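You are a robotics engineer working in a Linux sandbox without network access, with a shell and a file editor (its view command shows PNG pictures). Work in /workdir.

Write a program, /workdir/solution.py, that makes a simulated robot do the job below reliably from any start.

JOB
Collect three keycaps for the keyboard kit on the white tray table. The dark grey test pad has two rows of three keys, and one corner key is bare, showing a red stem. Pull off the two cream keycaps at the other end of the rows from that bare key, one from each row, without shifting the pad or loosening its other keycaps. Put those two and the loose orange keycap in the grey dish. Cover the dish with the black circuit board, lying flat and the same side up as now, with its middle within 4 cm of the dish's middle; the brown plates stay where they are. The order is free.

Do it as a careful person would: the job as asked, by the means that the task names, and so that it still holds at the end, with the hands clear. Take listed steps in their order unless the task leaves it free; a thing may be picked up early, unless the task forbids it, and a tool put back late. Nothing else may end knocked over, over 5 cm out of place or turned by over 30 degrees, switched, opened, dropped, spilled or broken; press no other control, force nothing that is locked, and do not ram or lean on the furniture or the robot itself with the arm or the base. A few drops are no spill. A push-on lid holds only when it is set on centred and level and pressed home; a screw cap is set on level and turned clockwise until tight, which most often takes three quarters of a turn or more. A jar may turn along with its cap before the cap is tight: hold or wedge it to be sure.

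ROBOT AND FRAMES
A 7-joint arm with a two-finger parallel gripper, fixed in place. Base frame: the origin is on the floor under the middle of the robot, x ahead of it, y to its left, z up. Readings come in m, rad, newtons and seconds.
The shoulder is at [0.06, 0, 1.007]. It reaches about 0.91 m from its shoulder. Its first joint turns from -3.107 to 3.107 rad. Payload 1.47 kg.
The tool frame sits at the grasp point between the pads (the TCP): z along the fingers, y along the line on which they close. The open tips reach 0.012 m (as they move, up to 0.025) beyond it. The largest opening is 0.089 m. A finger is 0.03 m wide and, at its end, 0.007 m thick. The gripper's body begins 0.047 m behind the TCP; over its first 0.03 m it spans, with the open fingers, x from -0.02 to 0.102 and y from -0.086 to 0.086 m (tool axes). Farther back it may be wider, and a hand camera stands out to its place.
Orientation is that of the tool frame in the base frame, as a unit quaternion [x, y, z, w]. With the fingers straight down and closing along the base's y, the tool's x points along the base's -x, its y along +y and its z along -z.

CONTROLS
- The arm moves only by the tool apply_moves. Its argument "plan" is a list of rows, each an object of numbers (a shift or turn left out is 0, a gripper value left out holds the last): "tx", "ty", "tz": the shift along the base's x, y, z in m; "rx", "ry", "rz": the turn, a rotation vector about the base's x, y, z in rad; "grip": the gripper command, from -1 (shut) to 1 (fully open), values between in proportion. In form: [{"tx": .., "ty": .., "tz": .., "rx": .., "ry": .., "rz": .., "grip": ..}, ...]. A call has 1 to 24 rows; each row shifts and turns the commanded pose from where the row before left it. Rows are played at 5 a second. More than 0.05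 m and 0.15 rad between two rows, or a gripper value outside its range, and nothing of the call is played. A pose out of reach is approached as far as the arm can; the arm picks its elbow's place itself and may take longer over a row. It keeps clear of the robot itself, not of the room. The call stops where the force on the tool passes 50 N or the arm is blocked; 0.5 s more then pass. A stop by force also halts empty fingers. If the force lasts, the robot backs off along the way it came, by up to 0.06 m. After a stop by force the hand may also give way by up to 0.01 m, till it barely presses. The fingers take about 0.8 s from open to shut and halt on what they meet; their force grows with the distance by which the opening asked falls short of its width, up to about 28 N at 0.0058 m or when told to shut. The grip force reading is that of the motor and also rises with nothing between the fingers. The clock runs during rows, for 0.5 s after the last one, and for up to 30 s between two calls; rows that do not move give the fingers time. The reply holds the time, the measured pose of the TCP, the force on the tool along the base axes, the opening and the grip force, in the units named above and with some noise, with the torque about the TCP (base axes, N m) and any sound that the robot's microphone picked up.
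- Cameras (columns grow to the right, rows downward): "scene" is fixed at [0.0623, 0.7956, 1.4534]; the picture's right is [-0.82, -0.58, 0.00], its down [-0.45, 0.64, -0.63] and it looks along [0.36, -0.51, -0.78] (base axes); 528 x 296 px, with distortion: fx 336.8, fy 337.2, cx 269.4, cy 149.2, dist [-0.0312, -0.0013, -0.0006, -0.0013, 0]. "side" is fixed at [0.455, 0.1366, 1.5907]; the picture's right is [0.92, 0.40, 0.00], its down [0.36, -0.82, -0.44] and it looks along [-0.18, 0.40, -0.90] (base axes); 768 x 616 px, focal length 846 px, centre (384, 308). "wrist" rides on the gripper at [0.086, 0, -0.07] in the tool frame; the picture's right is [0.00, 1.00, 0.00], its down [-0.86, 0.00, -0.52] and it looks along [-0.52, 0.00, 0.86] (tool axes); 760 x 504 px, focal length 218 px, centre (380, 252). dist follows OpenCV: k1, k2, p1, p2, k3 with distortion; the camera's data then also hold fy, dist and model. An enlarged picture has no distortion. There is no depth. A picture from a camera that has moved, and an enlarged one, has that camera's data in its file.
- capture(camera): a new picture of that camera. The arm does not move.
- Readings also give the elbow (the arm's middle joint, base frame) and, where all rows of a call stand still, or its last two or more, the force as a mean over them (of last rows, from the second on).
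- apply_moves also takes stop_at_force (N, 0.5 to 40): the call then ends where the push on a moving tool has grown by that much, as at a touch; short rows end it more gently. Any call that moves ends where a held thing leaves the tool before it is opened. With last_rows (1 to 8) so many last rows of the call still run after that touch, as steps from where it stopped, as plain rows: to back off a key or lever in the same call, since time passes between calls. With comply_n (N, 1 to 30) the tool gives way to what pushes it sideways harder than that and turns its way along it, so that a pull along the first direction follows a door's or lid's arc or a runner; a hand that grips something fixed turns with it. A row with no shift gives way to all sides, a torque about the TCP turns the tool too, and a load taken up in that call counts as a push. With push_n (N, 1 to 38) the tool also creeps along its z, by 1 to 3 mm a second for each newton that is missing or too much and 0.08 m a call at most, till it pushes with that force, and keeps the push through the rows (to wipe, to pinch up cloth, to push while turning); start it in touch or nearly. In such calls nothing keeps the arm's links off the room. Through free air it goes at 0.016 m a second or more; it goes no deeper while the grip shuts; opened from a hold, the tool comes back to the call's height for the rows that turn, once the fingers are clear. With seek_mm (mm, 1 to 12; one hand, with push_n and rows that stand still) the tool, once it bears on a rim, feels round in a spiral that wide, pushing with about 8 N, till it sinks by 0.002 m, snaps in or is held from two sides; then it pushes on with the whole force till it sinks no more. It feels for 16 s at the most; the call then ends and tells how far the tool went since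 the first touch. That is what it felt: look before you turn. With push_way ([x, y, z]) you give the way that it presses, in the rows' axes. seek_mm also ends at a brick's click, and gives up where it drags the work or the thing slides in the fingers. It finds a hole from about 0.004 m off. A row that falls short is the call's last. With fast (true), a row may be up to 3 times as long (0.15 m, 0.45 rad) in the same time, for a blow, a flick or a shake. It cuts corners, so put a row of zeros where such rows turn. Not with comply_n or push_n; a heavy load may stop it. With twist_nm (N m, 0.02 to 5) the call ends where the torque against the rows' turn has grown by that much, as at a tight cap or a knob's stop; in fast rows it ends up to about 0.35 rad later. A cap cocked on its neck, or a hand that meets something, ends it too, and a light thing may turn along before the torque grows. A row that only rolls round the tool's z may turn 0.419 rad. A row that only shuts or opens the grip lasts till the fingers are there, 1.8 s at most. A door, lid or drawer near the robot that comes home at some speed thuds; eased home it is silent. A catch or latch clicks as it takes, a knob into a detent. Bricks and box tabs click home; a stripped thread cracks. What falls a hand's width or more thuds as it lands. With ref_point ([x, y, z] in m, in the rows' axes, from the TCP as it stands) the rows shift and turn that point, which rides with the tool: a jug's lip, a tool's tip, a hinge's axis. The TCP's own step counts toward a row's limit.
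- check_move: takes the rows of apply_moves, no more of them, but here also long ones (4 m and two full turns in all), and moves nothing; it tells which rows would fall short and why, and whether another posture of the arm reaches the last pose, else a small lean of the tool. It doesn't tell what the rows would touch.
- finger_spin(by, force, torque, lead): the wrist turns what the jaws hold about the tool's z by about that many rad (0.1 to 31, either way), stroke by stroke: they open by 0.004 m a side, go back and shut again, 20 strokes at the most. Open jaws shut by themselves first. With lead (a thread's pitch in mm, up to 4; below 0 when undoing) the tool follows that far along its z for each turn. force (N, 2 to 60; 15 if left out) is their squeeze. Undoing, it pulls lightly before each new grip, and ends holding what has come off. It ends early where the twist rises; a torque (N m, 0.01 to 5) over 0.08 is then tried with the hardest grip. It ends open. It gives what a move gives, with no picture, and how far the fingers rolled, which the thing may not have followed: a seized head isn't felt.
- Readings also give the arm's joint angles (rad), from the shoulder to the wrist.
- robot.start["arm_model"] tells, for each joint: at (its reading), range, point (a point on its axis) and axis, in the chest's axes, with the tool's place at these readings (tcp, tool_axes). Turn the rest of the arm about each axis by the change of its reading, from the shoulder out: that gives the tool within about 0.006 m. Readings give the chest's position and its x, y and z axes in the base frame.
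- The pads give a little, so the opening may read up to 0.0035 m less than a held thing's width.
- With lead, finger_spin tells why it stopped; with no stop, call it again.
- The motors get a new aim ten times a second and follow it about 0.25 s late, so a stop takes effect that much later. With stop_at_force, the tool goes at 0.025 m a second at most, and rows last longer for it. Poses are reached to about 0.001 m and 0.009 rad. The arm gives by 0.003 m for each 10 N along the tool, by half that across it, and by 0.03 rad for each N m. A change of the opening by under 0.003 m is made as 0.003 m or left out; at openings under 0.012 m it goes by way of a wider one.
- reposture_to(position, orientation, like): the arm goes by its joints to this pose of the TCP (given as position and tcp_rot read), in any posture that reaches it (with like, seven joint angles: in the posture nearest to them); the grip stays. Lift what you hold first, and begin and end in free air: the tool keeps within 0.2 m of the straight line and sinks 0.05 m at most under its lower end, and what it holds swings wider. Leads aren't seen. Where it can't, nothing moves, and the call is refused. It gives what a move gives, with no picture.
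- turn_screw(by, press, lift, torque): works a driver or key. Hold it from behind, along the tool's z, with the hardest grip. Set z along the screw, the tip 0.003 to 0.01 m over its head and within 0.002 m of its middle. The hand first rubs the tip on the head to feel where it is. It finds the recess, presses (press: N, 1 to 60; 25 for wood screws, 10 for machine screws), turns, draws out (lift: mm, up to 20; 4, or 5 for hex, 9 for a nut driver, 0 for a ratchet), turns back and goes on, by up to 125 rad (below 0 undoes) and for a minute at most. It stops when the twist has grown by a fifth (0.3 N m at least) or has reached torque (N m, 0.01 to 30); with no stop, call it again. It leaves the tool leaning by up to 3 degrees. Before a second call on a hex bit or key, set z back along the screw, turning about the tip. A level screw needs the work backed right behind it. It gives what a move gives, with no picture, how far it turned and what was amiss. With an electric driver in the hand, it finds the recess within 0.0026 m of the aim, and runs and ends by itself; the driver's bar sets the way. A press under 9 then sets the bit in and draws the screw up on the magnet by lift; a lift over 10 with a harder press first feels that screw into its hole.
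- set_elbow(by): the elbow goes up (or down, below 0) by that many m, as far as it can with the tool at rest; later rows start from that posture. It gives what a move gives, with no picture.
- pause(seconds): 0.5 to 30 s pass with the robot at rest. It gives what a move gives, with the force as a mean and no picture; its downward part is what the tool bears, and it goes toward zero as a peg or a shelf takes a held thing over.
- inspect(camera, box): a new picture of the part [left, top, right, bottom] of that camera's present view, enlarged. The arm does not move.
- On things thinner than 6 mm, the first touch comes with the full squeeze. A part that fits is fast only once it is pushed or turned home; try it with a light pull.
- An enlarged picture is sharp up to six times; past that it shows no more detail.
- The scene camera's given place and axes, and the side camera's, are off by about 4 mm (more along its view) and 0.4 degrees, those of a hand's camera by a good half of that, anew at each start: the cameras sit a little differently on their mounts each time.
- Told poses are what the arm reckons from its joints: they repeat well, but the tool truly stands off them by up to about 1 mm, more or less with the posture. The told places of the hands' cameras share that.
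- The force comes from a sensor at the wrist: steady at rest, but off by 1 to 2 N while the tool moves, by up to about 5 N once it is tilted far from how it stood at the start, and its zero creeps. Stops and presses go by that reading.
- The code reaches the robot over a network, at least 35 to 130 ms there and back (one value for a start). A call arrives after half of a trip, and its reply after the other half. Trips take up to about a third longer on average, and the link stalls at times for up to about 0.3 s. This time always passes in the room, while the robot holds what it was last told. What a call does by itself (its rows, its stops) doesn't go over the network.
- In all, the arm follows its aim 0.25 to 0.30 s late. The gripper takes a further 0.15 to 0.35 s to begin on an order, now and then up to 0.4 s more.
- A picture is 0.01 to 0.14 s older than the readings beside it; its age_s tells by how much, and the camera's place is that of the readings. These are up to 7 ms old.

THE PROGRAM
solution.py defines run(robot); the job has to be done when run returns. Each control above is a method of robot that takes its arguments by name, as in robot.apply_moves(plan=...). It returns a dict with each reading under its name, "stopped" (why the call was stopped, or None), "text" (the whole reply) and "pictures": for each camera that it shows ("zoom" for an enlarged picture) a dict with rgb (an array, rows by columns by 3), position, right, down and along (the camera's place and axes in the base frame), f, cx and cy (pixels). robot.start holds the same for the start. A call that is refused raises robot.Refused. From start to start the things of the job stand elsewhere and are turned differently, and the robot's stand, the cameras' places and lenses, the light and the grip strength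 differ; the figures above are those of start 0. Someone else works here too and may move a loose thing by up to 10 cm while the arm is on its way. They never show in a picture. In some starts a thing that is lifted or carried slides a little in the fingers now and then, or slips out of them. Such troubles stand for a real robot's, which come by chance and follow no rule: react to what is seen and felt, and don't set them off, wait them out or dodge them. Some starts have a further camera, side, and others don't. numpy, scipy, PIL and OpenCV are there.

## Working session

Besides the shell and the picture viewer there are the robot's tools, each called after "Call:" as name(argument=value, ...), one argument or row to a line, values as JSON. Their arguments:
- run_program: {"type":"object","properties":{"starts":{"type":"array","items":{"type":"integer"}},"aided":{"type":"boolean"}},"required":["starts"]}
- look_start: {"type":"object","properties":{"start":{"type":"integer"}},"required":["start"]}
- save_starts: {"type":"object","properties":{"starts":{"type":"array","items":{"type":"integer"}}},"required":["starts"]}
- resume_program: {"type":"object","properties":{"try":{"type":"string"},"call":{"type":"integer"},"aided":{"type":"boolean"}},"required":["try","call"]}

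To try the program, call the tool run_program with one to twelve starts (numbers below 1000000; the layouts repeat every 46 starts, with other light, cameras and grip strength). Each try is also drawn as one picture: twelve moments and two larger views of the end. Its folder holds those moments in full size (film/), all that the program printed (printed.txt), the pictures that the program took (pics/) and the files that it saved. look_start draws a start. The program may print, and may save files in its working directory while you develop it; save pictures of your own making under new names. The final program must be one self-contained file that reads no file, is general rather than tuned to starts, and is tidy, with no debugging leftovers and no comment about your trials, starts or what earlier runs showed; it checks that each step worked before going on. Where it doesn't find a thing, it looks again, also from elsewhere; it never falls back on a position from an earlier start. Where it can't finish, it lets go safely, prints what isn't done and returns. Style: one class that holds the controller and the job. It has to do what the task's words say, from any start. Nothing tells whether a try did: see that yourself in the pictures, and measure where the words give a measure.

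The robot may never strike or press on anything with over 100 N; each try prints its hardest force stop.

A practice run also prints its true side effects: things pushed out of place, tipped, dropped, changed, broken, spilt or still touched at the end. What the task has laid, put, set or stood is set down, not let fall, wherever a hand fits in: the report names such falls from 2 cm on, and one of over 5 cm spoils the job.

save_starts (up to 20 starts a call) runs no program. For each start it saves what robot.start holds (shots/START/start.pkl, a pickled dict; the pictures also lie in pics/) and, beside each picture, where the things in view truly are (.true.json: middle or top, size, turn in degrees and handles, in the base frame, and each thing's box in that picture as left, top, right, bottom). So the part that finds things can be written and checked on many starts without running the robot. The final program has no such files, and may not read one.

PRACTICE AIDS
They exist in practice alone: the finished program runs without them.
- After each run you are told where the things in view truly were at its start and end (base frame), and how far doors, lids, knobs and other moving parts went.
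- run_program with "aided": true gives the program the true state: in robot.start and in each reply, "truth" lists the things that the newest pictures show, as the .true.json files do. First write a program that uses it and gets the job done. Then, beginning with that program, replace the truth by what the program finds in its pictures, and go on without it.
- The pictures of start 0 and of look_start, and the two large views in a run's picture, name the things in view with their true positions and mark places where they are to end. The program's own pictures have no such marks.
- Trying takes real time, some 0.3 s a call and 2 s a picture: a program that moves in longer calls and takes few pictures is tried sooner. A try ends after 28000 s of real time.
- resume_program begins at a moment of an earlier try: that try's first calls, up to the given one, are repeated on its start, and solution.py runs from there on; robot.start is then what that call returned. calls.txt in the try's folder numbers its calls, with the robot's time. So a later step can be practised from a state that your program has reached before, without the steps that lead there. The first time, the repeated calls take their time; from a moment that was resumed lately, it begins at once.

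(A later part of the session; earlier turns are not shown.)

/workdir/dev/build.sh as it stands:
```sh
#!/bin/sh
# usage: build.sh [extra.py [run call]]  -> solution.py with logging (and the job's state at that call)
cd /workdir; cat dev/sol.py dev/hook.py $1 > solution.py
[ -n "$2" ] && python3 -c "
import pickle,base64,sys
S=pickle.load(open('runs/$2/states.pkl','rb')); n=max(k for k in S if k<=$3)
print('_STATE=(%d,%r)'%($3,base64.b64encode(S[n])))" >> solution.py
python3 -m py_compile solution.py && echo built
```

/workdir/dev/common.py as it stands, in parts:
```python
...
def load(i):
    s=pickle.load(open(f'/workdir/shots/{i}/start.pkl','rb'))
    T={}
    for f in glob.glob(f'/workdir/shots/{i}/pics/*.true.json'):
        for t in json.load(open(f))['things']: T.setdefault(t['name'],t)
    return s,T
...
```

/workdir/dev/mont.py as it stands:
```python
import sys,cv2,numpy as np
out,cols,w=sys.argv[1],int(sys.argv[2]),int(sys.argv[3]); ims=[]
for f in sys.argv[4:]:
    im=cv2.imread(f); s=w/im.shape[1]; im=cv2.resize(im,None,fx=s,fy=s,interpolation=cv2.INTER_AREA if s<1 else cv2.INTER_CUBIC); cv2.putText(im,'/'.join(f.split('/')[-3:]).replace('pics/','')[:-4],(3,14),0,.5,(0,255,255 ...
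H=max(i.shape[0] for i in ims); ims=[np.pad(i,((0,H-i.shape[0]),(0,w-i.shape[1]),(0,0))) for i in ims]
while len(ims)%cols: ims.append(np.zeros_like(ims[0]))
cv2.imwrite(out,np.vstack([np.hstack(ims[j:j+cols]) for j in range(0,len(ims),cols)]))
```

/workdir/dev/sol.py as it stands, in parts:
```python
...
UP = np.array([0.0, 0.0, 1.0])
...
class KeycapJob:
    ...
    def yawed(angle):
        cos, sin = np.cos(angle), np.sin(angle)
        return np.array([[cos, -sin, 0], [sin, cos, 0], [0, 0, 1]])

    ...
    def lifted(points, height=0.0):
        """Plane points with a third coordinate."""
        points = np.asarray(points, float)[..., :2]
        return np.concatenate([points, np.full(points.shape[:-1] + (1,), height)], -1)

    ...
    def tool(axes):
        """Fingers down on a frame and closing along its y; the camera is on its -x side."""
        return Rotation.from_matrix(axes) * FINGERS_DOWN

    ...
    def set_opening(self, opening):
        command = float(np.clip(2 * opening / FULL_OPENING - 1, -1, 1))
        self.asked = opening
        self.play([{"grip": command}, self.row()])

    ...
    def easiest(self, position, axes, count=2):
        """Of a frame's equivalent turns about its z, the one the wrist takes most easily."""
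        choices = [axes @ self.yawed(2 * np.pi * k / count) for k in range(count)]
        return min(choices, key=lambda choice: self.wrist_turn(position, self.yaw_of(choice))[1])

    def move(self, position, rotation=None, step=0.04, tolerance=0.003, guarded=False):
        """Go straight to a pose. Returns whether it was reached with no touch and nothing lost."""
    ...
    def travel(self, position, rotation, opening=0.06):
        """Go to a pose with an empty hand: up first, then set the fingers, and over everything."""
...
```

Call:
run_program(
  starts=[212,213,214,215,216,217,218,219,220,221,222,223],
  aided=false,
)

```text
start 212: the program ran to its end; ended at 303 s after 201 calls; force stops 0; side effects: none; picture: runs/082_start212/film.png
truly, at the start (base frame, m): keycap four middle [0.568, 0.459, 0.765], turned 89.0 degrees; test dish top [0.404, 0.5, 0.744], turned -90.0 degrees; keycap one middle [0.549, 0.459, 0.765], turned 89.0 degrees; orange keycap middle [0.457, 0.396, 0.744], turned 102.0 degrees; black circuit board middle [0.287, 0.518, 0.747], turned -90.0 degrees; grey test dish middle [0.404, 0.5, 0.749], turned -90.0 degrees; six-key test pad middle [0.533, 0.478, 0.751], turned 89.0 degrees; brown stepped plate middle [0.286, 0.516, 0.744], turned -90.0 degrees; brown stepped plate middle [0.286, 0.516, 0.741], turned -90.0 degrees; kitchen scale middle [0.02, 0.38, 0.749], turned -90.0 degrees; six-key test pad cord middle [0.483, 0.518, 0.764]; audio jack middle [0.243, 0.657, 0.743], turned -97.0 degrees; narrow red and cream diode strip middle [0.284, 0.655, 0.742], turned -177.0 degrees; kitchen scale tare button middle [-0.066, 0.325, 0.759], slid to -0.0 (shut 0.0, open 0.002); reset switch middle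 [0.235, 0.665, 0.743], turned -114.0 degrees; keycap two middle [0.549, 0.478, 0.765], turned 89.0 degrees
truly, at the end (base frame, m): keycap four middle [0.414, 0.528, 0.748], turned 90.0 degrees; test dish top [0.404, 0.5, 0.744], turned -90.0 degrees; keycap one middle [0.411, 0.484, 0.748], turned 90.0 degrees; orange keycap middle [0.38, 0.51, 0.748], turned 180.0 degrees; black circuit board middle [0.411, 0.507, 0.759], turned -90.0 degrees; grey test dish middle [0.404, 0.5, 0.749], turned -90.0 degrees; six-key test pad middle [0.534, 0.476, 0.751], turned 90.0 degrees; six-key test pad cord middle [0.485, 0.515, 0.762]; keycap three middle [0.55, 0.495, 0.765], turned 90.0 degrees; keycap two middle [0.55, 0.476, 0.765], turned 90.0 degrees; test key one middle [0.55, 0.457, 0.762], slid to -0.0 (shut 0.0, open 0.004); keycap five middle [0.569, 0.476, 0.765], turned 90.0 degrees; test key six middle [0.569, 0.495, 0.762], slid to -0.0 (shut 0.0, open 0.004); six-key test pad plug middle [0.522, 0.598, 0.761], turned -1.0 degrees; test key four middle [0.569, 0.457, 0.762], slid to -0.0 (shut 0.0, open 0.004); brown stepped plate middle [0.291, 0.518, 0.744], turned -91.0 degrees
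truly, parts that move: kitchen scale tare button slides from 0 (shut) to 2 (open) mm: -0 at the start, -0 to -0 on the way, -0 at the end; test key six slides from 0 (shut) to 4 (open) mm: -0 at the start, -0 to -0 on the way, -0 at the end; test key one slides from 0 (shut) to 4 (open) mm: -0 at the start, -0 to -0 on the way, -0 at the end; test key four slides from 0 (shut) to 4 (open) mm: -0 at the start, -0 to -0 on the way, -0 at the end
Done.

start 213: the program ran to its end; ended at 265 s after 174 calls; force stops 0; side effects: none; picture: runs/082_start213/film.png
truly, at the start (base frame, m): keycap four middle [0.501, 0.415, 0.765], turned 0.0 degrees; test dish top [0.397, 0.565, 0.744], turned 88.0 degrees; keycap one middle [0.501, 0.434, 0.765], turned 0.0 degrees; orange keycap middle [0.401, 0.419, 0.744], turned 71.0 degrees; black circuit board middle [0.287, 0.518, 0.747], turned -90.0 degrees; grey test dish middle [0.397, 0.565, 0.749], turned 88.0 degrees; six-key test pad middle [0.52, 0.45, 0.751], turned 0.0 degrees; striped scarf middle [0.706, 0.171, 0.776]
truly, at the end (base frame, m): keycap four middle [0.421, 0.582, 0.748], turned -3.0 degrees; test dish top [0.398, 0.565, 0.744], turned 88.0 degrees; keycap one middle [0.403, 0.545, 0.748], turned -2.0 degrees; orange keycap middle [0.383, 0.588, 0.748], turned 88.0 degrees; black circuit board middle [0.404, 0.566, 0.759], turned -94.0 degrees; grey test dish middle [0.398, 0.565, 0.749], turned 88.0 degrees; six-key test pad middle [0.519, 0.453, 0.751], turned -1.0 degrees; six-key test pad plug middle [0.52, 0.6, 0.761], turned 0.0 degrees; six-key test pad cord middle [0.53, 0.537, 0.767]; test key one middle [0.5, 0.438, 0.762], slid to -0.0 (shut 0.0,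 open 0.004); keycap two middle [0.519, 0.437, 0.765], turned -1.0 degrees; wide pink and cream diode strip middle [0.419, 0.699, 0.742], turned -124.0 degrees; labelled clear parts bag middle [0.412, 0.705, 0.743]; marked grey pouch middle [0.395, 0.706, 0.745], turned -103.0 degrees; keycap three middle [0.538, 0.437, 0.765], turned -1.0 degrees; test key four middle [0.5, 0.419, 0.762], slid to -0.0 (shut 0.0, open 0.004)
truly, parts that move: test key six slides from 0 (shut) to 4 (open) mm: -0 at the start, -0 to -0 on the way, -0 at the end; test key four slides from 0 (shut) to 4 (open) mm: -0 at the start, -0 to 0.4 on the way, -0 at the end; test key one slides from 0 (shut) to 4 (open) mm: -0 at the start, -0 to -0 on the way, -0 at the end
Done.

start 214: the program ran to its end; ended at 272 s after 175 calls; force stops 0; side effects: none; picture: runs/082_start214/film.png
truly, at the start (base frame, m): keycap four middle [0.551, 0.415, 0.765], turned 0.0 degrees; test dish top [0.455, 0.5, 0.744], turned -90.0 degrees; keycap one middle [0.551, 0.434, 0.765], turned 0.0 degrees; orange keycap middle [0.498, 0.37, 0.745], turned 32.0 degrees; black circuit board middle [0.336, 0.518, 0.747], turned -90.0 degrees; grey test dish middle [0.455, 0.5, 0.749], turned -90.0 degrees; six-key test pad middle [0.57, 0.45, 0.751], turned 0.0 degrees; keycap five middle [0.57, 0.415, 0.765], turned 0.0 degrees; striped scarf middle [0.756, 0.171, 0.776]; test key six middle [0.589, 0.415, 0.762], slid to -0.0 (shut 0.0, open 0.004); keycap two middle [0.57, 0.434, 0.765], turned 0.0 degrees; keycap three middle [0.589, 0.434, 0.765], turned 0.0 degrees
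truly, at the end (base frame, m): keycap four middle [0.479, 0.517, 0.748], turned 0.0 degrees; test dish top [0.455, 0.501, 0.744], turned -90.0 degrees; keycap one middle [0.46, 0.479, 0.748], turned 0.0 degrees; orange keycap middle [0.434, 0.52, 0.748], turned -89.0 degrees; black circuit board middle [0.46, 0.501, 0.759], turned -92.0 degrees; grey test dish middle [0.455, 0.501, 0.749], turned -90.0 degrees; six-key test pad middle [0.57, 0.449, 0.751], turned 0.0 degrees; six-key test pad cord middle [0.58, 0.535, 0.766]; six-key test pad plug middle [0.57, 0.599, 0.761], turned 0.0 degrees; test key one middle [0.551, 0.433, 0.762], slid to -0.0 (shut 0.0, open 0.004); keycap two middle [0.57, 0.433, 0.765], turned 0.0 degrees; test key four middle [0.551, 0.414, 0.762], slid to -0.0 (shut 0.0, open 0.004); keycap three middle [0.589, 0.433, 0.765], turned 0.0 degrees; keycap five middle [0.57, 0.414, 0.765], turned 0.0 degrees; test key six middle [0.589, 0.414, 0.762], slid to -0.0 (shut 0.0, open 0.004); brown stepped plate middle [0.339, 0.517, 0.744], turned -90.0 degrees
truly, parts that move: test key six slides from 0 (shut) to 4 (open) mm: -0 at the start, -0 to -0 on the way, -0 at the end; test key four slides from 0 (shut) to 4 (open) mm: -0 at the start, -0 to 1.9 on the way, -0 at the end; test key one slides from 0 (shut) to 4 (open) mm: -0 at the start, -0 to -0 on the way, -0 at the end
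Done.

start 215: the program ran to its end; ended at 953 s after 398 calls; force stops 0; side effects: keycap on the floor; keycap was dropped, not set down; picture: runs/082_start215/film.png
truly, at the start (base frame, m): keycap four middle [0.551, 0.415, 0.765], turned 0.0 degrees; test dish top [0.454, 0.514, 0.744], turned -86.0 degrees; keycap one middle [0.551, 0.434, 0.765], turned 0.0 degrees; orange keycap middle [0.425, 0.373, 0.744], turned 48.0 degrees; black circuit board middle [0.337, 0.518, 0.747], turned -90.0 degrees; grey test dish middle [0.454, 0.514, 0.749], turned -86.0 degrees; six-key test pad middle [0.57, 0.45, 0.751], turned 0.0 degrees; striped scarf middle [0.756, 0.171, 0.776]; keycap five middle [0.57, 0.415, 0.765], turned 0.0 degrees
truly, at the end (base frame, m): keycap four middle [0.472, 0.445, 0.748], turned 3.0 degrees; test dish top [0.446, 0.462, 0.744], turned -86.0 degrees; keycap one middle [0.467, 0.486, 0.748], turned 3.0 degrees; orange keycap middle [0.345, 0.171, 0.004], turned -121.0 degrees; black circuit board middle [0.337, 0.518, 0.747], turned -90.0 degrees; grey test dish middle [0.446, 0.462, 0.749], turned -86.0 degrees; six-key test pad middle [0.57, 0.454, 0.751], turned -1.0 degrees; test key four middle [0.55, 0.419, 0.762], slid to -0.0 (shut 0.0, open 0.004); test key one middle [0.55, 0.438, 0.762], slid to -0.0 (shut 0.0, open 0.004); keycap five middle [0.569, 0.419, 0.765], turned -1.0 degrees; keycap two middle [0.57, 0.438, 0.765], turned -1.0 degrees; keycap three middle [0.589, 0.438, 0.765], turned -1.0 degrees; test key six middle [0.588, 0.419, 0.762], slid to -0.0 (shut 0.0, open 0.004); brown stepped plate middle [0.336, 0.516, 0.744], turned -90.0 degrees; brown stepped plate middle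 [0.336, 0.516, 0.741], turned -90.0 degrees; six-key test pad cord middle [0.581, 0.537, 0.767]
truly, parts that move: test key six slides from 0 (shut) to 4 (open) mm: -0 at the start, -0 to -0 on the way, -0 at the end; test key four slides from 0 (shut) to 4 (open) mm: -0 at the start, -0 to 0.2 on the way, -0 at the end; test key one slides from 0 (shut) to 4 (open) mm: -0 at the start, -0 to -0 on the way, -0 at the end
Not done: putting the three keycaps in the dish; covering the dish with the circuit board.

start 216: the program ran to its end; ended at 254 s after 169 calls; force stops 0; side effects: none; picture: runs/082_start216/film.png
truly, at the start (base frame, m): keycap four middle [0.451, 0.465, 0.765], turned 0.0 degrees; test dish top [0.355, 0.55, 0.744], turned -90.0 degrees; keycap one middle [0.451, 0.484, 0.765], turned 0.0 degrees; orange keycap middle [0.38, 0.452, 0.744], turned 99.0 degrees; black circuit board middle [0.237, 0.568, 0.747], turned -90.0 degrees; grey test dish middle [0.355, 0.55, 0.749], turned -90.0 degrees; six-key test pad middle [0.47, 0.5, 0.751], turned 0.0 degrees; brown stepped plate middle [0.236, 0.566, 0.744], turned -90.0 degrees; brown stepped plate middle [0.236, 0.566, 0.741], turned -90.0 degrees; keycap five middle [0.47, 0.465, 0.765], turned 0.0 degrees; keycap two middle [0.47, 0.484, 0.765], turned 0.0 degrees; keycap three middle [0.489, 0.484, 0.765], turned 0.0 degrees; six-key test pad cord middle [0.48, 0.585, 0.766]; kitchen scale middle [-0.03, 0.43, 0.749], turned -90.0 degrees; six-key test pad plug middle [0.47, 0.65, 0.761], turned 0.0 degrees; narrow red and cream diode strip middle [0.234, 0.705, 0.742], turned -177.0 degrees
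truly, at the end (base frame, m): keycap four middle [0.378, 0.567, 0.748], turned 0.0 degrees; test dish top [0.355, 0.55, 0.744], turned -90.0 degrees; keycap one middle [0.363, 0.529, 0.748], turned 0.0 degrees; orange keycap middle [0.34, 0.568, 0.748], turned 91.0 degrees; black circuit board middle [0.36, 0.555, 0.759], turned -92.0 degrees; grey test dish middle [0.355, 0.55, 0.749], turned -90.0 degrees; six-key test pad middle [0.47, 0.5, 0.751], turned 0.0 degrees; six-key test pad cord middle [0.479, 0.585, 0.766]; six-key test pad plug middle [0.47, 0.65, 0.761], turned -1.0 degrees; test key one middle [0.451, 0.484, 0.762], slid to -0.0 (shut 0.0, open 0.004); keycap two middle [0.47, 0.484, 0.765], turned 0.0 degrees; keycap three middle [0.489, 0.484, 0.765], turned 0.0 degrees; test key four middle [0.451, 0.465, 0.762], slid to -0.0 (shut 0.0, open 0.004); keycap five middle [0.47, 0.465, 0.765], turned 0.0 degrees; test key six middle [0.489, 0.465, 0.762], slid to -0.0 (shut 0.0, open 0.004); brown stepped plate middle [0.238, 0.567, 0.744], turned -90.0 degrees
truly, parts that move: test key six slides from 0 (shut) to 4 (open) mm: -0 at the start, -0 to -0 on the way, -0 at the end; test key four slides from 0 (shut) to 4 (open) mm: -0 at the start, -0 to 1 on the way, -0 at the end; test key one slides from 0 (shut) to 4 (open) mm: -0 at the start, -0 to -0 on the way, -0 at the end
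Done.

start 217: the program ran to its end; ended at 287 s after 198 calls; force stops 0; side effects: none; picture: runs/082_start217/film.png
truly, at the start (base frame, m): keycap four middle [0.401, 0.515, 0.765], turned 0.0 degrees; test dish top [0.305, 0.6, 0.744], turned -90.0 degrees; keycap one middle [0.401, 0.534, 0.765], turned 0.0 degrees; orange keycap middle [0.317, 0.507, 0.744], turned -123.0 degrees; black circuit board middle [0.187, 0.618, 0.747], turned -90.0 degrees; grey test dish middle [0.305, 0.6, 0.749], turned -90.0 degrees; six-key test pad middle [0.42, 0.55, 0.751], turned 0.0 degrees; kitchen scale middle [-0.08, 0.48, 0.749], turned -90.0 degrees; brown stepped plate middle [0.186, 0.616, 0.744], turned -90.0 degrees; keycap five middle [0.42, 0.515, 0.765], turned 0.0 degrees; brown stepped plate middle [0.186, 0.616, 0.741], turned -90.0 degrees; keycap two middle [0.42, 0.534, 0.765], turned 0.0 degrees; test key six middle [0.439, 0.515, 0.762], slid to -0.0 (shut 0.0, open 0.004); keycap three middle [0.439, 0.534, 0.765], turned 0.0 degrees; kitchen scale tare button middle [-0.166, 0.425, 0.759], slid to -0.0 (shut 0.0, open 0.002)
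truly, at the end (base frame, m): keycap four middle [0.328, 0.616, 0.748], turned 0.0 degrees; test dish top [0.305, 0.6, 0.744], turned -90.0 degrees; keycap one middle [0.308, 0.579, 0.748], turned 1.0 degrees; orange keycap middle [0.291, 0.618, 0.748], turned -180.0 degrees; black circuit board middle [0.312, 0.603, 0.759], turned -92.0 degrees; grey test dish middle [0.305, 0.6, 0.749], turned -90.0 degrees; six-key test pad middle [0.42, 0.548, 0.751], turned 0.0 degrees; six-key test pad cord middle [0.429, 0.635, 0.766]; six-key test pad plug middle [0.42, 0.699, 0.761], turned 0.0 degrees; test key one middle [0.401, 0.532, 0.762], slid to -0.0 (shut 0.0, open 0.004); keycap two middle [0.42, 0.532, 0.765], turned 0.0 degrees; test key four middle [0.401, 0.513, 0.762], slid to -0.0 (shut 0.0, open 0.004); keycap three middle [0.439, 0.533, 0.765], turned 0.0 degrees; keycap five middle [0.42, 0.513, 0.765], turned 0.0 degrees; test key six middle [0.439, 0.514, 0.762], slid to -0.0 (shut 0.0, open 0.004); brown stepped plate middle [0.19, 0.618, 0.744], turned -90.0 degrees
truly, parts that move: test key six slides from 0 (shut) to 4 (open) mm: -0 at the start, -0 to -0 on the way, -0 at the end; kitchen scale tare button slides from 0 (shut) to 2 (open) mm: -0 at the start, -0 to -0 on the way, -0 at the end; test key four slides from 0 (shut) to 4 (open) mm: -0 at the start, -0 to 1.1 on the way, -0 at the end; test key one slides from 0 (shut) to 4 (open) mm: -0 at the start, -0 to -0 on the way, -0 at the end
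Done.

start 218: the program ran to its end; ended at 304 s after 212 calls; force stops 0; side effects: none; picture: runs/082_start218/film.png
truly, at the start (base frame, m): keycap four middle [0.5, 0.392, 0.765], turned -11.0 degrees; test dish top [0.428, 0.564, 0.744], turned -90.0 degrees; keycap one middle [0.504, 0.411, 0.765], turned -11.0 degrees; orange keycap middle [0.352, 0.397, 0.744], turned -89.0 degrees; black circuit board middle [0.287, 0.518, 0.747], turned -90.0 degrees; grey test dish middle [0.428, 0.564, 0.749], turned -90.0 degrees; six-key test pad middle [0.525, 0.423, 0.751], turned -11.0 degrees; striped scarf middle [0.706, 0.171, 0.776]; keycap five middle [0.519, 0.388, 0.765], turned -11.0 degrees; test key six middle [0.538, 0.385, 0.762], slid to -0.0 (shut 0.0, open 0.004); keycap two middle [0.523, 0.407, 0.765], turned -11.0 degrees; keycap three middle [0.541, 0.404, 0.765], turned -11.0 degrees
truly, at the end (base frame, m): keycap four middle [0.452, 0.583, 0.748], turned 0.0 degrees; test dish top [0.429, 0.565, 0.744], turned -90.0 degrees; keycap one middle [0.437, 0.545, 0.748], turned 0.0 degrees; orange keycap middle [0.418, 0.586, 0.748], turned -90.0 degrees; black circuit board middle [0.428, 0.564, 0.759], turned -92.0 degrees; grey test dish middle [0.429, 0.565, 0.749], turned -90.0 degrees; six-key test pad middle [0.524, 0.423, 0.751], turned -11.0 degrees; six-key test pad plug middle [0.52, 0.6, 0.761], turned -1.0 degrees; brown stepped plate middle [0.29, 0.518, 0.744], turned -91.0 degrees; brown stepped plate middle [0.29, 0.518, 0.741], turned -91.0 degrees; marked grey pouch middle [0.395, 0.706, 0.745], turned -103.0 degrees; six-key test pad cord middle [0.515, 0.513, 0.759]; wide pink and cream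 diode strip middle [0.419, 0.699, 0.742], turned -124.0 degrees; labelled clear parts bag middle [0.412, 0.705, 0.743]; narrow red and cream diode strip middle [0.284, 0.655, 0.742], turned -177.0 degrees; curved light strip middle [0.331, 0.7, 0.741], turned -99.0 degrees
truly, parts that move: test key six slides from 0 (shut) to 4 (open) mm: -0 at the start, -0 to -0 on the way, -0 at the end; test key four slides from 0 (shut) to 4 (open) mm: -0 at the start, -0 to 0.7 on the way, -0 at the end; test key one slides from 0 (shut) to 4 (open) mm: -0 at the start, -0 to -0 on the way, -0 at the end
Done.

start 219: the program ran to its end; ended at 252 s after 173 calls; force stops 0; side effects: none; picture: runs/082_start219/film.png
truly, at the start (base frame, m): keycap four middle [0.501, 0.415, 0.765], turned 0.0 degrees; test dish top [0.42, 0.581, 0.744], turned -89.0 degrees; keycap one middle [0.501, 0.434, 0.765], turned 0.0 degrees; orange keycap middle [0.436, 0.387, 0.744], turned -93.0 degrees; black circuit board middle [0.287, 0.518, 0.747], turned -90.0 degrees; grey test dish middle [0.42, 0.581, 0.749], turned -89.0 degrees; six-key test pad middle [0.52, 0.45, 0.751], turned 0.0 degrees; brown stepped plate middle [0.286, 0.516, 0.744], turned -90.0 degrees; brown stepped plate middle [0.286, 0.516, 0.741], turned -90.0 degrees; kitchen scale middle [0.02, 0.38, 0.749], turned -90.0 degrees; audio jack middle [0.243, 0.657, 0.743], turned -97.0 degrees; reset switch middle [0.235, 0.665, 0.743], turned -114.0 degrees; narrow red and cream diode strip middle [0.284, 0.655, 0.742], turned -177.0 degrees; black probe middle [0.007, 0.576, 0.745], turned 0.0 degrees; short light strip middle [0.232, 0.682, 0.741], turned -89.0 degrees; 12-way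 socket strip middle [0.235, 0.687, 0.742], turned -89.0 degrees
truly, at the end (base frame, m): keycap four middle [0.443, 0.598, 0.748], turned 0.0 degrees; test dish top [0.42, 0.581, 0.744], turned -89.0 degrees; keycap one middle [0.428, 0.561, 0.748], turned 0.0 degrees; orange keycap middle [0.405, 0.6, 0.748], turned -90.0 degrees; black circuit board middle [0.427, 0.583, 0.759], turned -92.0 degrees; grey test dish middle [0.42, 0.581, 0.749], turned -89.0 degrees; six-key test pad middle [0.52, 0.45, 0.751], turned 0.0 degrees; six-key test pad plug middle [0.52, 0.599, 0.761], turned -1.0 degrees; six-key test pad cord middle [0.529, 0.535, 0.766]; test key one middle [0.5, 0.434, 0.762], slid to -0.0 (shut 0.0, open 0.004); keycap two middle [0.52, 0.434, 0.765], turned 0.0 degrees; keycap three middle [0.539, 0.434, 0.765], turned 0.0 degrees; test key four middle [0.5, 0.415, 0.762], slid to -0.0 (shut 0.0, open 0.004); wide pink and cream diode strip middle [0.419, 0.698, 0.742], turned -124.0 degrees; keycap five middle [0.519, 0.415, 0.765], turned 0.0 degrees; labelled clear parts bag middle [0.412, 0.705, 0.743]
truly, parts that move: test key six slides from 0 (shut) to 4 (open) mm: -0 at the start, -0 to -0 on the way, -0 at the end; test key four slides from 0 (shut) to 4 (open) mm: -0 at the start, -0 to 0.4 on the way, -0 at the end; test key one slides from 0 (shut) to 4 (open) mm: -0 at the start, -0 to -0 on the way, -0 at the end
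Done.

start 220: the program ran to its end; ended at 315 s after 183 calls; force stops 0; side effects: none; picture: runs/082_start220/film.png
truly, at the start (base frame, m): keycap four middle [0.501, 0.415, 0.765], turned 0.0 degrees; test dish top [0.405, 0.5, 0.744], turned -90.0 degrees; keycap one middle [0.501, 0.434, 0.765], turned 0.0 degrees; orange keycap middle [0.409, 0.374, 0.744], turned 93.0 degrees; black circuit board middle [0.286, 0.518, 0.747], turned -90.0 degrees; grey test dish middle [0.405, 0.5, 0.749], turned -90.0 degrees; six-key test pad middle [0.52, 0.45, 0.751], turned 0.0 degrees; striped scarf middle [0.706, 0.171, 0.776]; keycap five middle [0.52, 0.415, 0.765], turned 0.0 degrees; test key six middle [0.539, 0.415, 0.762], slid to -0.0 (shut 0.0, open 0.004); keycap two middle [0.52, 0.434, 0.765], turned 0.0 degrees; keycap three middle [0.539, 0.434, 0.765], turned 0.0 degrees
truly, at the end (base frame, m): keycap four middle [0.429, 0.517, 0.748], turned 0.0 degrees; test dish top [0.405, 0.5, 0.744], turned -90.0 degrees; keycap one middle [0.396, 0.512, 0.748], turned 90.0 degrees; orange keycap middle [0.415, 0.471, 0.748], turned 90.0 degrees; black circuit board middle [0.41, 0.502, 0.759], turned -92.0 degrees; grey test dish middle [0.405, 0.5, 0.749], turned -90.0 degrees; six-key test pad middle [0.519, 0.452, 0.751], turned -1.0 degrees; six-key test pad cord middle [0.53, 0.537, 0.767]; six-key test pad plug middle [0.52, 0.6, 0.761], turned 0.0 degrees; test key one middle [0.5, 0.437, 0.762], slid to -0.0 (shut 0.0, open 0.004); keycap two middle [0.519, 0.436, 0.765], turned -1.0 degrees; test key four middle [0.5, 0.418, 0.762], slid to -0.0 (shut 0.0, open 0.004); keycap three middle [0.538, 0.436, 0.765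], turned -1.0 degrees; keycap five middle [0.519, 0.417, 0.765], turned -1.0 degrees; test key six middle [0.538, 0.417, 0.762], slid to -0.0 (shut 0.0, open 0.004); brown stepped plate middle [0.291, 0.517, 0.744], turned -91.0 degrees
truly, parts that move: test key six slides from 0 (shut) to 4 (open) mm: -0 at the start, -0 to -0 on the way, -0 at the end; test key one slides from 0 (shut) to 4 (open) mm: -0 at the start, -0 to -0 on the way, -0 at the end; test key four slides from 0 (shut) to 4 (open) mm: -0 at the start, -0 to -0 on the way, -0 at the end
Done.

start 221: the program ran to its end; ended at 271 s after 174 calls; force stops 0; side effects: none; picture: runs/082_start221/film.png
truly, at the start (base frame, m): keycap four middle [0.301, 0.415, 0.765], turned 0.0 degrees; test dish top [0.205, 0.5, 0.744], turned -90.0 degrees; keycap one middle [0.301, 0.434, 0.765], turned 0.0 degrees; orange keycap middle [0.209, 0.417, 0.744], turned -159.0 degrees; black circuit board middle [0.087, 0.518, 0.747], turned -90.0 degrees; grey test dish middle [0.205, 0.5, 0.749], turned -90.0 degrees; six-key test pad middle [0.32, 0.45, 0.751], turned 0.0 degrees; keycap five middle [0.32, 0.415, 0.765], turned 0.0 degrees; keycap two middle [0.32, 0.434, 0.765], turned 0.0 degrees; test key six middle [0.339, 0.415, 0.762], slid to -0.0 (shut 0.0, open 0.004); keycap three middle [0.339, 0.434, 0.765], turned 0.0 degrees; six-key test pad cord middle [0.33, 0.535, 0.766]; brown stepped plate middle [0.086, 0.516, 0.744], turned -90.0 degrees; brown stepped plate middle [0.086, 0.516, 0.741], turned -90.0 degrees; flat pin box middle [0.456, 0.418, 0.703], turned -110.0 degrees; six-key test pad plug middle [0.32, 0.6, 0.761], turned 0.0 degrees
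truly, at the end (base frame, m): keycap four middle [0.213, 0.573, 0.748], turned 0.0 degrees; test dish top [0.203, 0.551, 0.744], turned -90.0 degrees; keycap one middle [0.227, 0.535, 0.748], turned 0.0 degrees; orange keycap middle [0.192, 0.53, 0.748], turned -180.0 degrees; black circuit board middle [0.204, 0.553, 0.759], turned -92.0 degrees; grey test dish middle [0.203, 0.551, 0.749], turned -90.0 degrees; six-key test pad middle [0.319, 0.448, 0.751], turned 0.0 degrees; six-key test pad cord middle [0.329, 0.534, 0.766]; six-key test pad plug middle [0.32, 0.599, 0.761], turned 0.0 degrees; test key one middle [0.301, 0.432, 0.762], slid to -0.0 (shut 0.0, open 0.004); keycap two middle [0.32, 0.432, 0.765], turned 0.0 degrees; keycap three middle [0.339, 0.432, 0.765], turned 0.0 degrees; keycap five middle [0.32, 0.413, 0.765], turned 0.0 degrees; test key six middle [0.339, 0.413, 0.762], slid to -0.0 (shut 0.0, open 0.004); brown stepped plate middle [0.088, 0.518, 0.744], turned -91.0 degrees; brown stepped plate middle [0.088, 0.518, 0.741], turned -91.0 degrees
truly, parts that move: test key six slides from 0 (shut) to 4 (open) mm: -0 at the start, -0 to -0 on the way, -0 at the end; test key one slides from 0 (shut) to 4 (open) mm: -0 at the start, -0 to 1.1 on the way, -0 at the end; test key four slides from 0 (shut) to 4 (open) mm: -0 at the start, -0 to -0 on the way, -0 at the end
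Done.

start 222: the program ran to its end; ended at 300 s after 200 calls; force stops 0; side effects: none; picture: runs/082_start222/film.png
truly, at the start (base frame, m): keycap four middle [0.451, 0.415, 0.765], turned 0.0 degrees; test dish top [0.355, 0.5, 0.744], turned -90.0 degrees; keycap one middle [0.451, 0.434, 0.765], turned 0.0 degrees; orange keycap middle [0.379, 0.406, 0.744], turned -104.0 degrees; black circuit board middle [0.236, 0.518, 0.747], turned -90.0 degrees; grey test dish middle [0.355, 0.5, 0.749], turned -90.0 degrees; six-key test pad middle [0.47, 0.45, 0.751], turned 0.0 degrees; brown stepped plate middle [0.236, 0.516, 0.744], turned -90.0 degrees; brown stepped plate middle [0.236, 0.516, 0.741], turned -90.0 degrees; audio jack middle [0.193, 0.657, 0.743], turned -97.0 degrees; reset switch middle [0.185, 0.665, 0.743], turned -114.0 degrees; black probe middle [-0.043, 0.576, 0.745], turned 0.0 degrees; short light strip middle [0.182, 0.682, 0.741], turned -89.0 degrees; brass standoff middle [0.192, 0.679, 0.742], turned -85.0 degrees; narrow red and cream diode strip middle [0.234, 0.655, 0.742], turned -177.0 degrees; 12-way socket strip middle [0.185, 0.687, 0.742], turned -89.0 degrees
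truly, at the end (base frame, m): keycap four middle [0.348, 0.537, 0.748], turned 90.0 degrees; test dish top [0.339, 0.553, 0.744], turned -90.0 degrees; keycap one middle [0.345, 0.566, 0.748], turned -179.0 degrees; orange keycap middle [0.317, 0.525, 0.748], turned -90.0 degrees; black circuit board middle [0.341, 0.556, 0.759], turned -92.0 degrees; grey test dish middle [0.339, 0.553, 0.749], turned -90.0 degrees; six-key test pad middle [0.47, 0.446, 0.751], turned 1.0 degrees; brown stepped plate middle [0.24, 0.518, 0.744], turned -90.0 degrees; brown stepped plate middle [0.24, 0.518, 0.741], turned -90.0 degrees; narrow red and cream diode strip middle [0.234, 0.655, 0.742], turned -177.0 degrees; wide clear parts bag middle [0.236, 0.683, 0.743]; curved light strip middle [0.28, 0.7, 0.741], turned -99.0 degrees; square grey pouch middle [0.24, 0.698, 0.746], turned -84.0 degrees; marked grey pouch middle [0.345, 0.706, 0.745], turned -103.0 degrees; audio jack middle [0.193, 0.657, 0.743], turned -97.0 degrees; six-key test pad plug middle [0.47, 0.599, 0.761], turned -1.0 degrees
truly, parts that move: test key six slides from 0 (shut) to 4 (open) mm: -0 at the start, -0 to -0 on the way, -0 at the end; test key one slides from 0 (shut) to 4 (open) mm: -0 at the start, -0 to -0 on the way, -0 at the end; test key four slides from 0 (shut) to 4 (open) mm: -0 at the start, -0 to -0 on the way, -0 at the end
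Done.

start 223: the program ran to its end; ended at 271 s after 173 calls; force stops 0; side effects: none; picture: runs/082_start223/film.png
truly, at the start (base frame, m): keycap four middle [0.501, 0.415, 0.765], turned 0.0 degrees; test dish top [0.405, 0.5, 0.744], turned -90.0 degrees; keycap one middle [0.501, 0.434, 0.765], turned 0.0 degrees; orange keycap middle [0.395, 0.387, 0.744], turned 173.0 degrees; black circuit board middle [0.287, 0.518, 0.747], turned -90.0 degrees; grey test dish middle [0.405, 0.5, 0.749], turned -90.0 degrees; six-key test pad middle [0.52, 0.45, 0.751], turned 0.0 degrees; kitchen scale middle [0.02, 0.38, 0.749], turned -90.0 degrees; kitchen scale tare button middle [-0.066, 0.325, 0.759], slid to -0.0 (shut 0.0, open 0.002); black probe middle [0.007, 0.576, 0.745], turned 0.0 degrees; red probe middle [0.007, 0.621, 0.745], turned -1.0 degrees; brown stepped plate middle [0.286, 0.516, 0.744], turned -90.0 degrees; brown stepped plate middle [0.286, 0.516, 0.741], turned -90.0 degrees; meter dial middle [0.018, 0.72, 0.777], turned to 0.0 degrees (shut 0.0, open 100.0); sponge middle [-0.2, 0.325, 0.756]; green multimeter middle [0.03, 0.72, 0.755], turned -90.0 degrees
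truly, at the end (base frame, m): keycap four middle [0.429, 0.516, 0.748], turned 0.0 degrees; test dish top [0.405, 0.5, 0.744], turned -90.0 degrees; keycap one middle [0.409, 0.479, 0.748], turned 0.0 degrees; orange keycap middle [0.396, 0.521, 0.748], turned 90.0 degrees; black circuit board middle [0.412, 0.503, 0.759], turned -92.0 degrees; grey test dish middle [0.405, 0.5, 0.749], turned -90.0 degrees; six-key test pad middle [0.519, 0.448, 0.751], turned 0.0 degrees; six-key test pad cord middle [0.529, 0.534, 0.766]; six-key test pad plug middle [0.52, 0.599, 0.761], turned -1.0 degrees; test key one middle [0.5, 0.432, 0.762], slid to -0.0 (shut 0.0, open 0.004); keycap two middle [0.519, 0.432, 0.765], turned 0.0 degrees; keycap three middle [0.538, 0.432, 0.765], turned 0.0 degrees; test key four middle [0.5, 0.413, 0.762], slid to -0.0 (shut 0.0, open 0.004); keycap five middle [0.519, 0.413, 0.765], turned 0.0 degrees; test key six middle [0.538, 0.413, 0.762], slid to -0.0 (shut 0.0, open 0.004); brown stepped plate middle [0.291, 0.518, 0.744], turned -90.0 degrees
truly, parts that move: kitchen scale tare button slides from 0 (shut) to 2 (open) mm: -0 at the start, -0 to -0 on the way, -0 at the end; meter dial turns from 0 (shut) to 100 (open) degrees: 0 at the start, 0 to 0 on the way, 0 at the end; test key six slides from 0 (shut) to 4 (open) mm: -0 at the start, -0 to -0 on the way, -0 at the end; test key four slides from 0 (shut) to 4 (open) mm: -0 at the start, -0 to 0.8 on the way, -0 at the end; test key one slides from 0 (shut) to 4 (open) mm: -0 at the start, -0 to -0 on the way, -0 at the end
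Done.
```

```bash
cd /workdir; awk '{printf "%s:%s%.1f ", $1, substr($4,1,1), $2-p; p=$2} END{print ""}' runs/082_start215/calls.txt | fold -w 200 | sed -n 4,10p; python3 - <<'E'
import glob,json
for f in sorted(glob.glob('/workdir/runs/082_start215/pics/*.json'))[22:50]:
    d=json.load(open(f)); print(f.split('/')[-1],[round(x,3) for x in d['position']],[round(x,2) for x in d['along']])
E
```

```text
7:a2.2 78:c0.1 79:a2.4 80:c0.0 81:a3.6 82:a1.9 83:a1.4 84:a1.6 85:a0.9 86:a1.6 87:a1.2 88:i0.0 89:a4.5 90:i0.0 91:a1.7 92:a1.2 93:i0.1 94:a1.4 95:a0.9 96:p1.1 97:a2.5 98:a1.6 99:a1.0 100:p1.0 101:a1.0
 102:p1.0 103:a1.6 104:a1.0 105:a2.1 106:c0.1 107:a3.6 108:a3.3 109:a1.3 110:a1.6 111:a1.0 112:a1.5 113:a1.2 114:i0.1 115:a4.4 116:i0.0 117:a1.9 118:c0.0 119:a2.3 120:a0.9 121:i0.1 122:a1.4 123:a3.0 1
24:a0.9 125:i0.1 126:a1.7 127:a1.8 128:a2.6 129:a2.6 130:a0.7 131:a1.2 132:a1.5 133:a1.0 134:a0.9 135:a1.0 136:a1.7 137:a2.2 138:a1.0 139:a1.9 140:a1.4 141:i0.0 142:a6.2 143:i0.1 144:a8.2 145:i0.0 146
:a8.6 147:a2.8 148:i0.0 149:a4.9 150:c0.0 151:a2.4 152:i0.0 153:a1.3 154:a1.0 155:i0.0 156:a1.4 157:a3.2 158:a0.9 159:i0.1 160:a1.8 161:a3.1 162:a1.0 163:i0.0 164:a2.2 165:a1.7 166:i0.1 167:a4.4 168:c
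0.1 169:a2.3 170:i0.1 171:a1.0 172:a1.0 173:i0.0 174:a1.6 175:a3.1 176:a1.0 177:i0.0 178:a2.1 179:a5.4 180:a0.9 181:i0.1 182:a2.5 183:a1.7 184:i0.1 185:a6.1 186:c0.0 187:a2.2 188:i0.0 189:a15.9 190:i0
.0 191:a13.3 192:i0.1 193:a16.4 194:i0.0 195:a14.7 196:i0.1 197:a11.5 198:i0.1 199:a3.4 200:a1.0 201:i0.0 202:a3.6 203:a1.0 204:i0.0 205:a2.2 206:i0.1 207:a4.1 208:c0.1 209:a2.2 210:i0.0 211:a1.3 212:
a0.9 213:i0.1 214:a1.4 215:a3.2 216:a0.9 217:i0.1 218:a1.9 219:a5.3 220:a1.0 221:i0.1 222:a2.4 223:a1.5 224:i0.0 225:a5.7 226:c0.1 227:a1.9 228:i0.1 229:a13.3 230:i0.0 231:a3.7 232:i0.1 233:a2.1 234:i
107_zoom.json [0.479, 0.467, 0.919] [-0.51, -0.03, -0.86]
110_zoom.json [0.621, 0.426, 0.92] [-0.52, 0.01, -0.85]
113_zoom.json [0.629, 0.438, 0.885] [-0.52, 0.0, -0.86]
128_wrist.json [0.544, 0.491, 0.877] [-0.52, -0.03, -0.85]
137_zoom.json [0.477, 0.465, 0.919] [-0.51, -0.02, -0.86]
140_zoom.json [0.62, 0.429, 0.92] [-0.52, 0.01, -0.86]
142_wrist.json [0.521, 0.476, 1.052] [-0.52, 0.01, -0.85]
145_zoom.json [0.455, 0.378, 0.886] [-0.52, 0.01, -0.86]
150_zoom.json [0.432, 0.298, 0.882] [-0.04, 0.51, -0.86]
168_zoom.json [0.471, 0.443, 0.919] [-0.39, 0.34, -0.86]
171_zoom.json [0.468, 0.486, 0.919] [-0.34, -0.39, -0.85]
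173_zoom.json [0.428, 0.44, 0.919] [0.34, 0.39, -0.86]
177_zoom.json [0.424, 0.483, 0.919] [0.39, -0.35, -0.85]
179_wrist.json [0.389, 0.473, 1.053] [0.51, 0.0, -0.86]
181_zoom.json [0.519, 0.431, 0.92] [0.52, -0.01, -0.85]
185_zoom.json [0.55, 0.404, 0.888] [0.52, -0.02, -0.85]
189_zoom.json [0.597, 0.444, 0.887] [-0.01, -0.52, -0.86]
193_zoom.json [0.623, 0.418, 0.887] [-0.52, 0.01, -0.86]
197_zoom.json [0.477, 0.462, 0.919] [-0.52, 0.01, -0.86]
199_wrist.json [0.521, 0.478, 1.051] [-0.52, 0.01, -0.86]
201_zoom.json [0.62, 0.429, 0.921] [-0.52, 0.02, -0.86]
204_zoom.json [0.619, 0.414, 0.887] [-0.51, 0.02, -0.86]
209_zoom.json [0.593, 0.442, 0.887] [-0.01, -0.52, -0.85]
213_zoom.json [0.583, 0.381, 0.887] [0.01, 0.52, -0.86]
216_zoom.json [0.445, 0.434, 0.919] [0.01, 0.52, -0.86]
219_wrist.json [0.517, 0.477, 1.05] [-0.52, -0.0, -0.85]
221_zoom.json [0.636, 0.467, 0.961] [-0.52, 0.0, -0.85]
224_zoom.json [0.585, 0.516, 0.962] [0.0, -0.51, -0.86]
```

```bash
cd /workdir; P=runs/082_start215/pics; python3 dev/mont.py dev/m.png 3 500 $P/142_wrist.png $P/145_zoom.png $P/150_zoom.png $P/168_zoom.png $P/179_wrist.png $P/185_zoom.png; cat > solution.py <<'E'
def run(robot):
    print({k: v for k, v in robot.start.items() if k in ("position", "ft_force", "gripper_width", "gripper_force", "stopped", "clock", "tcp_rot")})
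E
```

```text
(no output)
```

View /workdir/dev/m.png

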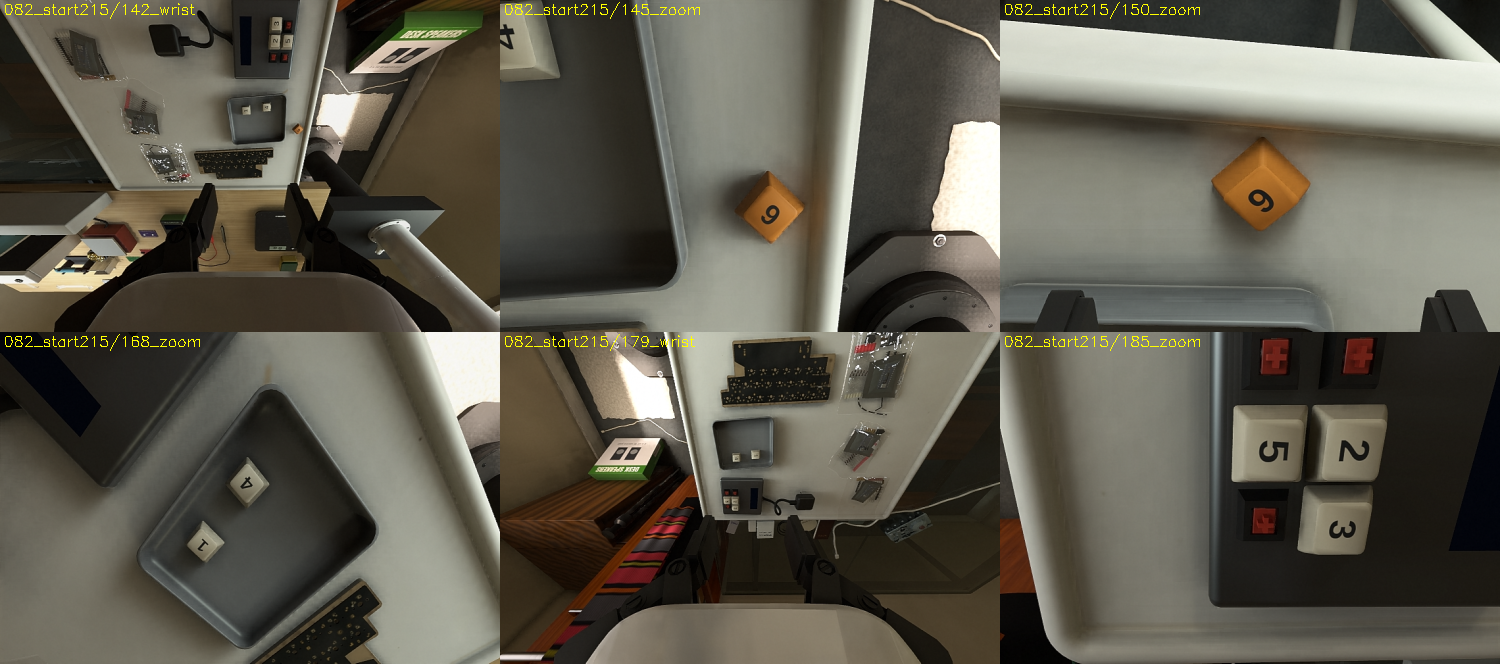

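Call:
resume_program(
  try="082_start215",
  call=135,
)

```text
start 215: the program ran to its end; ended at 196 s after 0 calls; force stops 0; side effects: keycap is still touched; picture: runs/083_start215/film.png
truly, at the start (base frame, m): keycap four middle [0.551, 0.415, 0.765], turned 0.0 degrees; test dish top [0.454, 0.514, 0.744], turned -86.0 degrees; keycap one middle [0.551, 0.434, 0.765], turned 0.0 degrees; orange keycap middle [0.425, 0.373, 0.744], turned 48.0 degrees; black circuit board middle [0.337, 0.518, 0.747], turned -90.0 degrees; grey test dish middle [0.454, 0.514, 0.749], turned -86.0 degrees; six-key test pad middle [0.57, 0.45, 0.751], turned 0.0 degrees; striped scarf middle [0.756, 0.171, 0.776]; keycap five middle [0.57, 0.415, 0.765], turned 0.0 degrees
truly, at the end (base frame, m): keycap four middle [0.472, 0.445, 0.748], turned 3.0 degrees; test dish top [0.446, 0.462, 0.744], turned -86.0 degrees; keycap one middle [0.467, 0.486, 0.748], turned 3.0 degrees; orange keycap middle [0.426, 0.373, 0.745], turned 48.0 degrees; black circuit board middle [0.337, 0.518, 0.747], turned -90.0 degrees; grey test dish middle [0.446, 0.462, 0.749], turned -86.0 degrees; six-key test pad middle [0.57, 0.454, 0.751], turned -1.0 degrees; test key four middle [0.55, 0.419, 0.762], slid to -0.0 (shut 0.0, open 0.004); test key one middle [0.55, 0.438, 0.762], slid to -0.0 (shut 0.0, open 0.004); keycap five middle [0.569, 0.419, 0.765], turned -1.0 degrees; keycap two middle [0.57, 0.438, 0.765], turned -1.0 degrees; brown stepped plate middle [0.336, 0.516, 0.744], turned -90.0 degrees; brown stepped plate middle [0.336, 0.516, 0.741], turned -90.0 degrees; test key six middle [0.588, 0.419, 0.762], slid to -0.0 (shut 0.0, open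 0.004); keycap three middle [0.589, 0.438, 0.765], turned -1.0 degrees; six-key test pad cord middle [0.581, 0.537, 0.767]
truly, parts that move: test key six slides from 0 (shut) to 4 (open) mm: -0 at the start, -0 to -0 on the way, -0 at the end; test key four slides from 0 (shut) to 4 (open) mm: -0 at the start, -0 to -0 on the way, -0 at the end; test key one slides from 0 (shut) to 4 (open) mm: -0 at the start, -0 to -0 on the way, -0 at the end
{'stopped': None, 'clock': 196.1, 'position': [0.4252, 0.3814, 0.7668], 'tcp_rot': [0.738, -0.675, 0.001, 0.0], 'ft_force': [-0.1, -0.3, -0.6], 'gripper_width': 0.0233, 'gripper_force': 27.1}
```

Call:
resume_program(
  try="082_start215",
  call=137,
)

```text
start 215: the program ran to its end; ended at 201 s after 0 calls; force stops 0; side effects: keycap is still touched; picture: runs/084_start215/film.png
truly, at the start (base frame, m): keycap four middle [0.551, 0.415, 0.765], turned 0.0 degrees; test dish top [0.454, 0.514, 0.744], turned -86.0 degrees; keycap one middle [0.551, 0.434, 0.765], turned 0.0 degrees; orange keycap middle [0.425, 0.373, 0.744], turned 48.0 degrees; black circuit board middle [0.337, 0.518, 0.747], turned -90.0 degrees; grey test dish middle [0.454, 0.514, 0.749], turned -86.0 degrees; six-key test pad middle [0.57, 0.45, 0.751], turned 0.0 degrees; striped scarf middle [0.756, 0.171, 0.776]; keycap five middle [0.57, 0.415, 0.765], turned 0.0 degrees
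truly, at the end (base frame, m): keycap four middle [0.472, 0.445, 0.748], turned 3.0 degrees; test dish top [0.446, 0.462, 0.744], turned -86.0 degrees; keycap one middle [0.467, 0.486, 0.748], turned 3.0 degrees; orange keycap middle [0.446, 0.446, 0.784], turned 136.0 degrees; black circuit board middle [0.337, 0.518, 0.747], turned -90.0 degrees; grey test dish middle [0.446, 0.462, 0.749], turned -86.0 degrees; six-key test pad middle [0.57, 0.454, 0.751], turned -1.0 degrees; test key one middle [0.55, 0.438, 0.762], slid to -0.0 (shut 0.0, open 0.004); test key four middle [0.55, 0.419, 0.762], slid to -0.0 (shut 0.0, open 0.004); brown stepped plate middle [0.336, 0.516, 0.744], turned -90.0 degrees; brown stepped plate middle [0.336, 0.516, 0.741], turned -90.0 degrees; keycap two middle [0.57, 0.438, 0.765], turned -1.0 degrees; keycap five middle [0.569, 0.419, 0.765], turned -1.0 degrees; keycap three middle [0.589, 0.438, 0.765], turned -1.0 degrees; test key six middle [0.588, 0.419, 0.762], slid to -0.0 (shut 0.0, open 0.004); six-key test pad cord middle [0.581, 0.537, 0.767]
truly, parts that move: test key four slides from 0 (shut) to 4 (open) mm: -0 at the start, -0 to -0 on the way, -0 at the end; test key one slides from 0 (shut) to 4 (open) mm: -0 at the start, -0 to -0 on the way, -0 at the end; test key six slides from 0 (shut) to 4 (open) mm: -0 at the start, -0 to -0 on the way, -0 at the end
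{'stopped': None, 'clock': 201.4, 'position': [0.4375, 0.4462, 0.8058], 'tcp_rot': [1.0, 0.025, -0.003, -0.002], 'ft_force': [-0.1, -0.5, -0.5], 'gripper_width': 0.0233, 'gripper_force': 27.2}
```

```bash
cd /workdir/dev; awk '{printf "%s:%s%.1f ", $1, substr($4,1,1), $2-p; p=$2} END{print ""}' ../runs/082_start223/calls.txt | grep -o "11[0-9]:.*13[5]:[a-z0-9.]*"; cat > r1.py <<'E'


def _main(job):
    def cap():
        t = [t for t in job.robot.capture(camera="wrist")["truth"] if t["name"] == "orange keycap"]
        return (np.array(t[0]["centre"]), t[0]["yaw"], t[0].get("tilt")) if t else (None, None, None)
    job.asked = job.opening; z = 0.7668; job.level = 0.74
    c, yaw, tilt = cap()
    job.travel(job.lifted(c, z + 0.03), job.tool(job.easiest(c, job.yawed(np.pi / 2))), 0.034)
    for skew, off in [(28, 0.0), (-28, 0.01), (31, 0.01), (-31, 0.01), (34, 0.01), (-34, 0.01), (37, 0.008), (-37, 0.008), (40, 0.008), (-40, 0.008), (43, 0.008), (-43, 0.008), (30, 0.012), (-30, 0.012)]:
        c, yaw, tilt = cap()
        if c is None: print("lost"); break
        axes = job.easiest(c, job.yawed(np.radians(yaw + skew)), 4)
        place = c + off * axes[:, 0] * np.sign(axes[:, 0] @ ([0.405, 0.40, 0] - c) + 1e-9)
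        job.move(job.lifted(place, z + 0.03), job.tool(axes), tolerance=0.0007)
        job.move(job.lifted(place, z), job.tool(axes), 0.008, tolerance=0.0007, guarded=True)
        log = []
        for stage in np.arange(0.024, 0.0125, -0.0032):
            job.set_opening(stage); log.append("%.1f/%.0f" % (job.opening * 1000, job.reading["gripper_force"]))
        job.set_opening(0.034); job.move(job.position + 0.03 * UP)
        c2, yaw2, tilt2 = cap()
        print(skew, off, *log, None if c2 is None else np.round((c2 - c) @ axes * 1000) * np.sign((place - c) @ axes[:, 0] + 1e-9), tilt2)
E
cd ..; sh dev/build.sh dev/r1.py
```

```text
110:a2.1 111:a1.2 112:i0.1 113:a5.1 114:i0.2 115:a1.9 116:c0.2 117:a2.3 118:a1.1 119:i0.1 120:a1.6 121:a3.0 122:a1.1 123:i0.1 124:a1.9 125:a1.8 126:a2.7 127:a2.9 128:a0.9 129:a1.4 130:a1.1 131:a1.1 132:a1.8 133:a3.5 134:c0.1 135:a3.7
built
```

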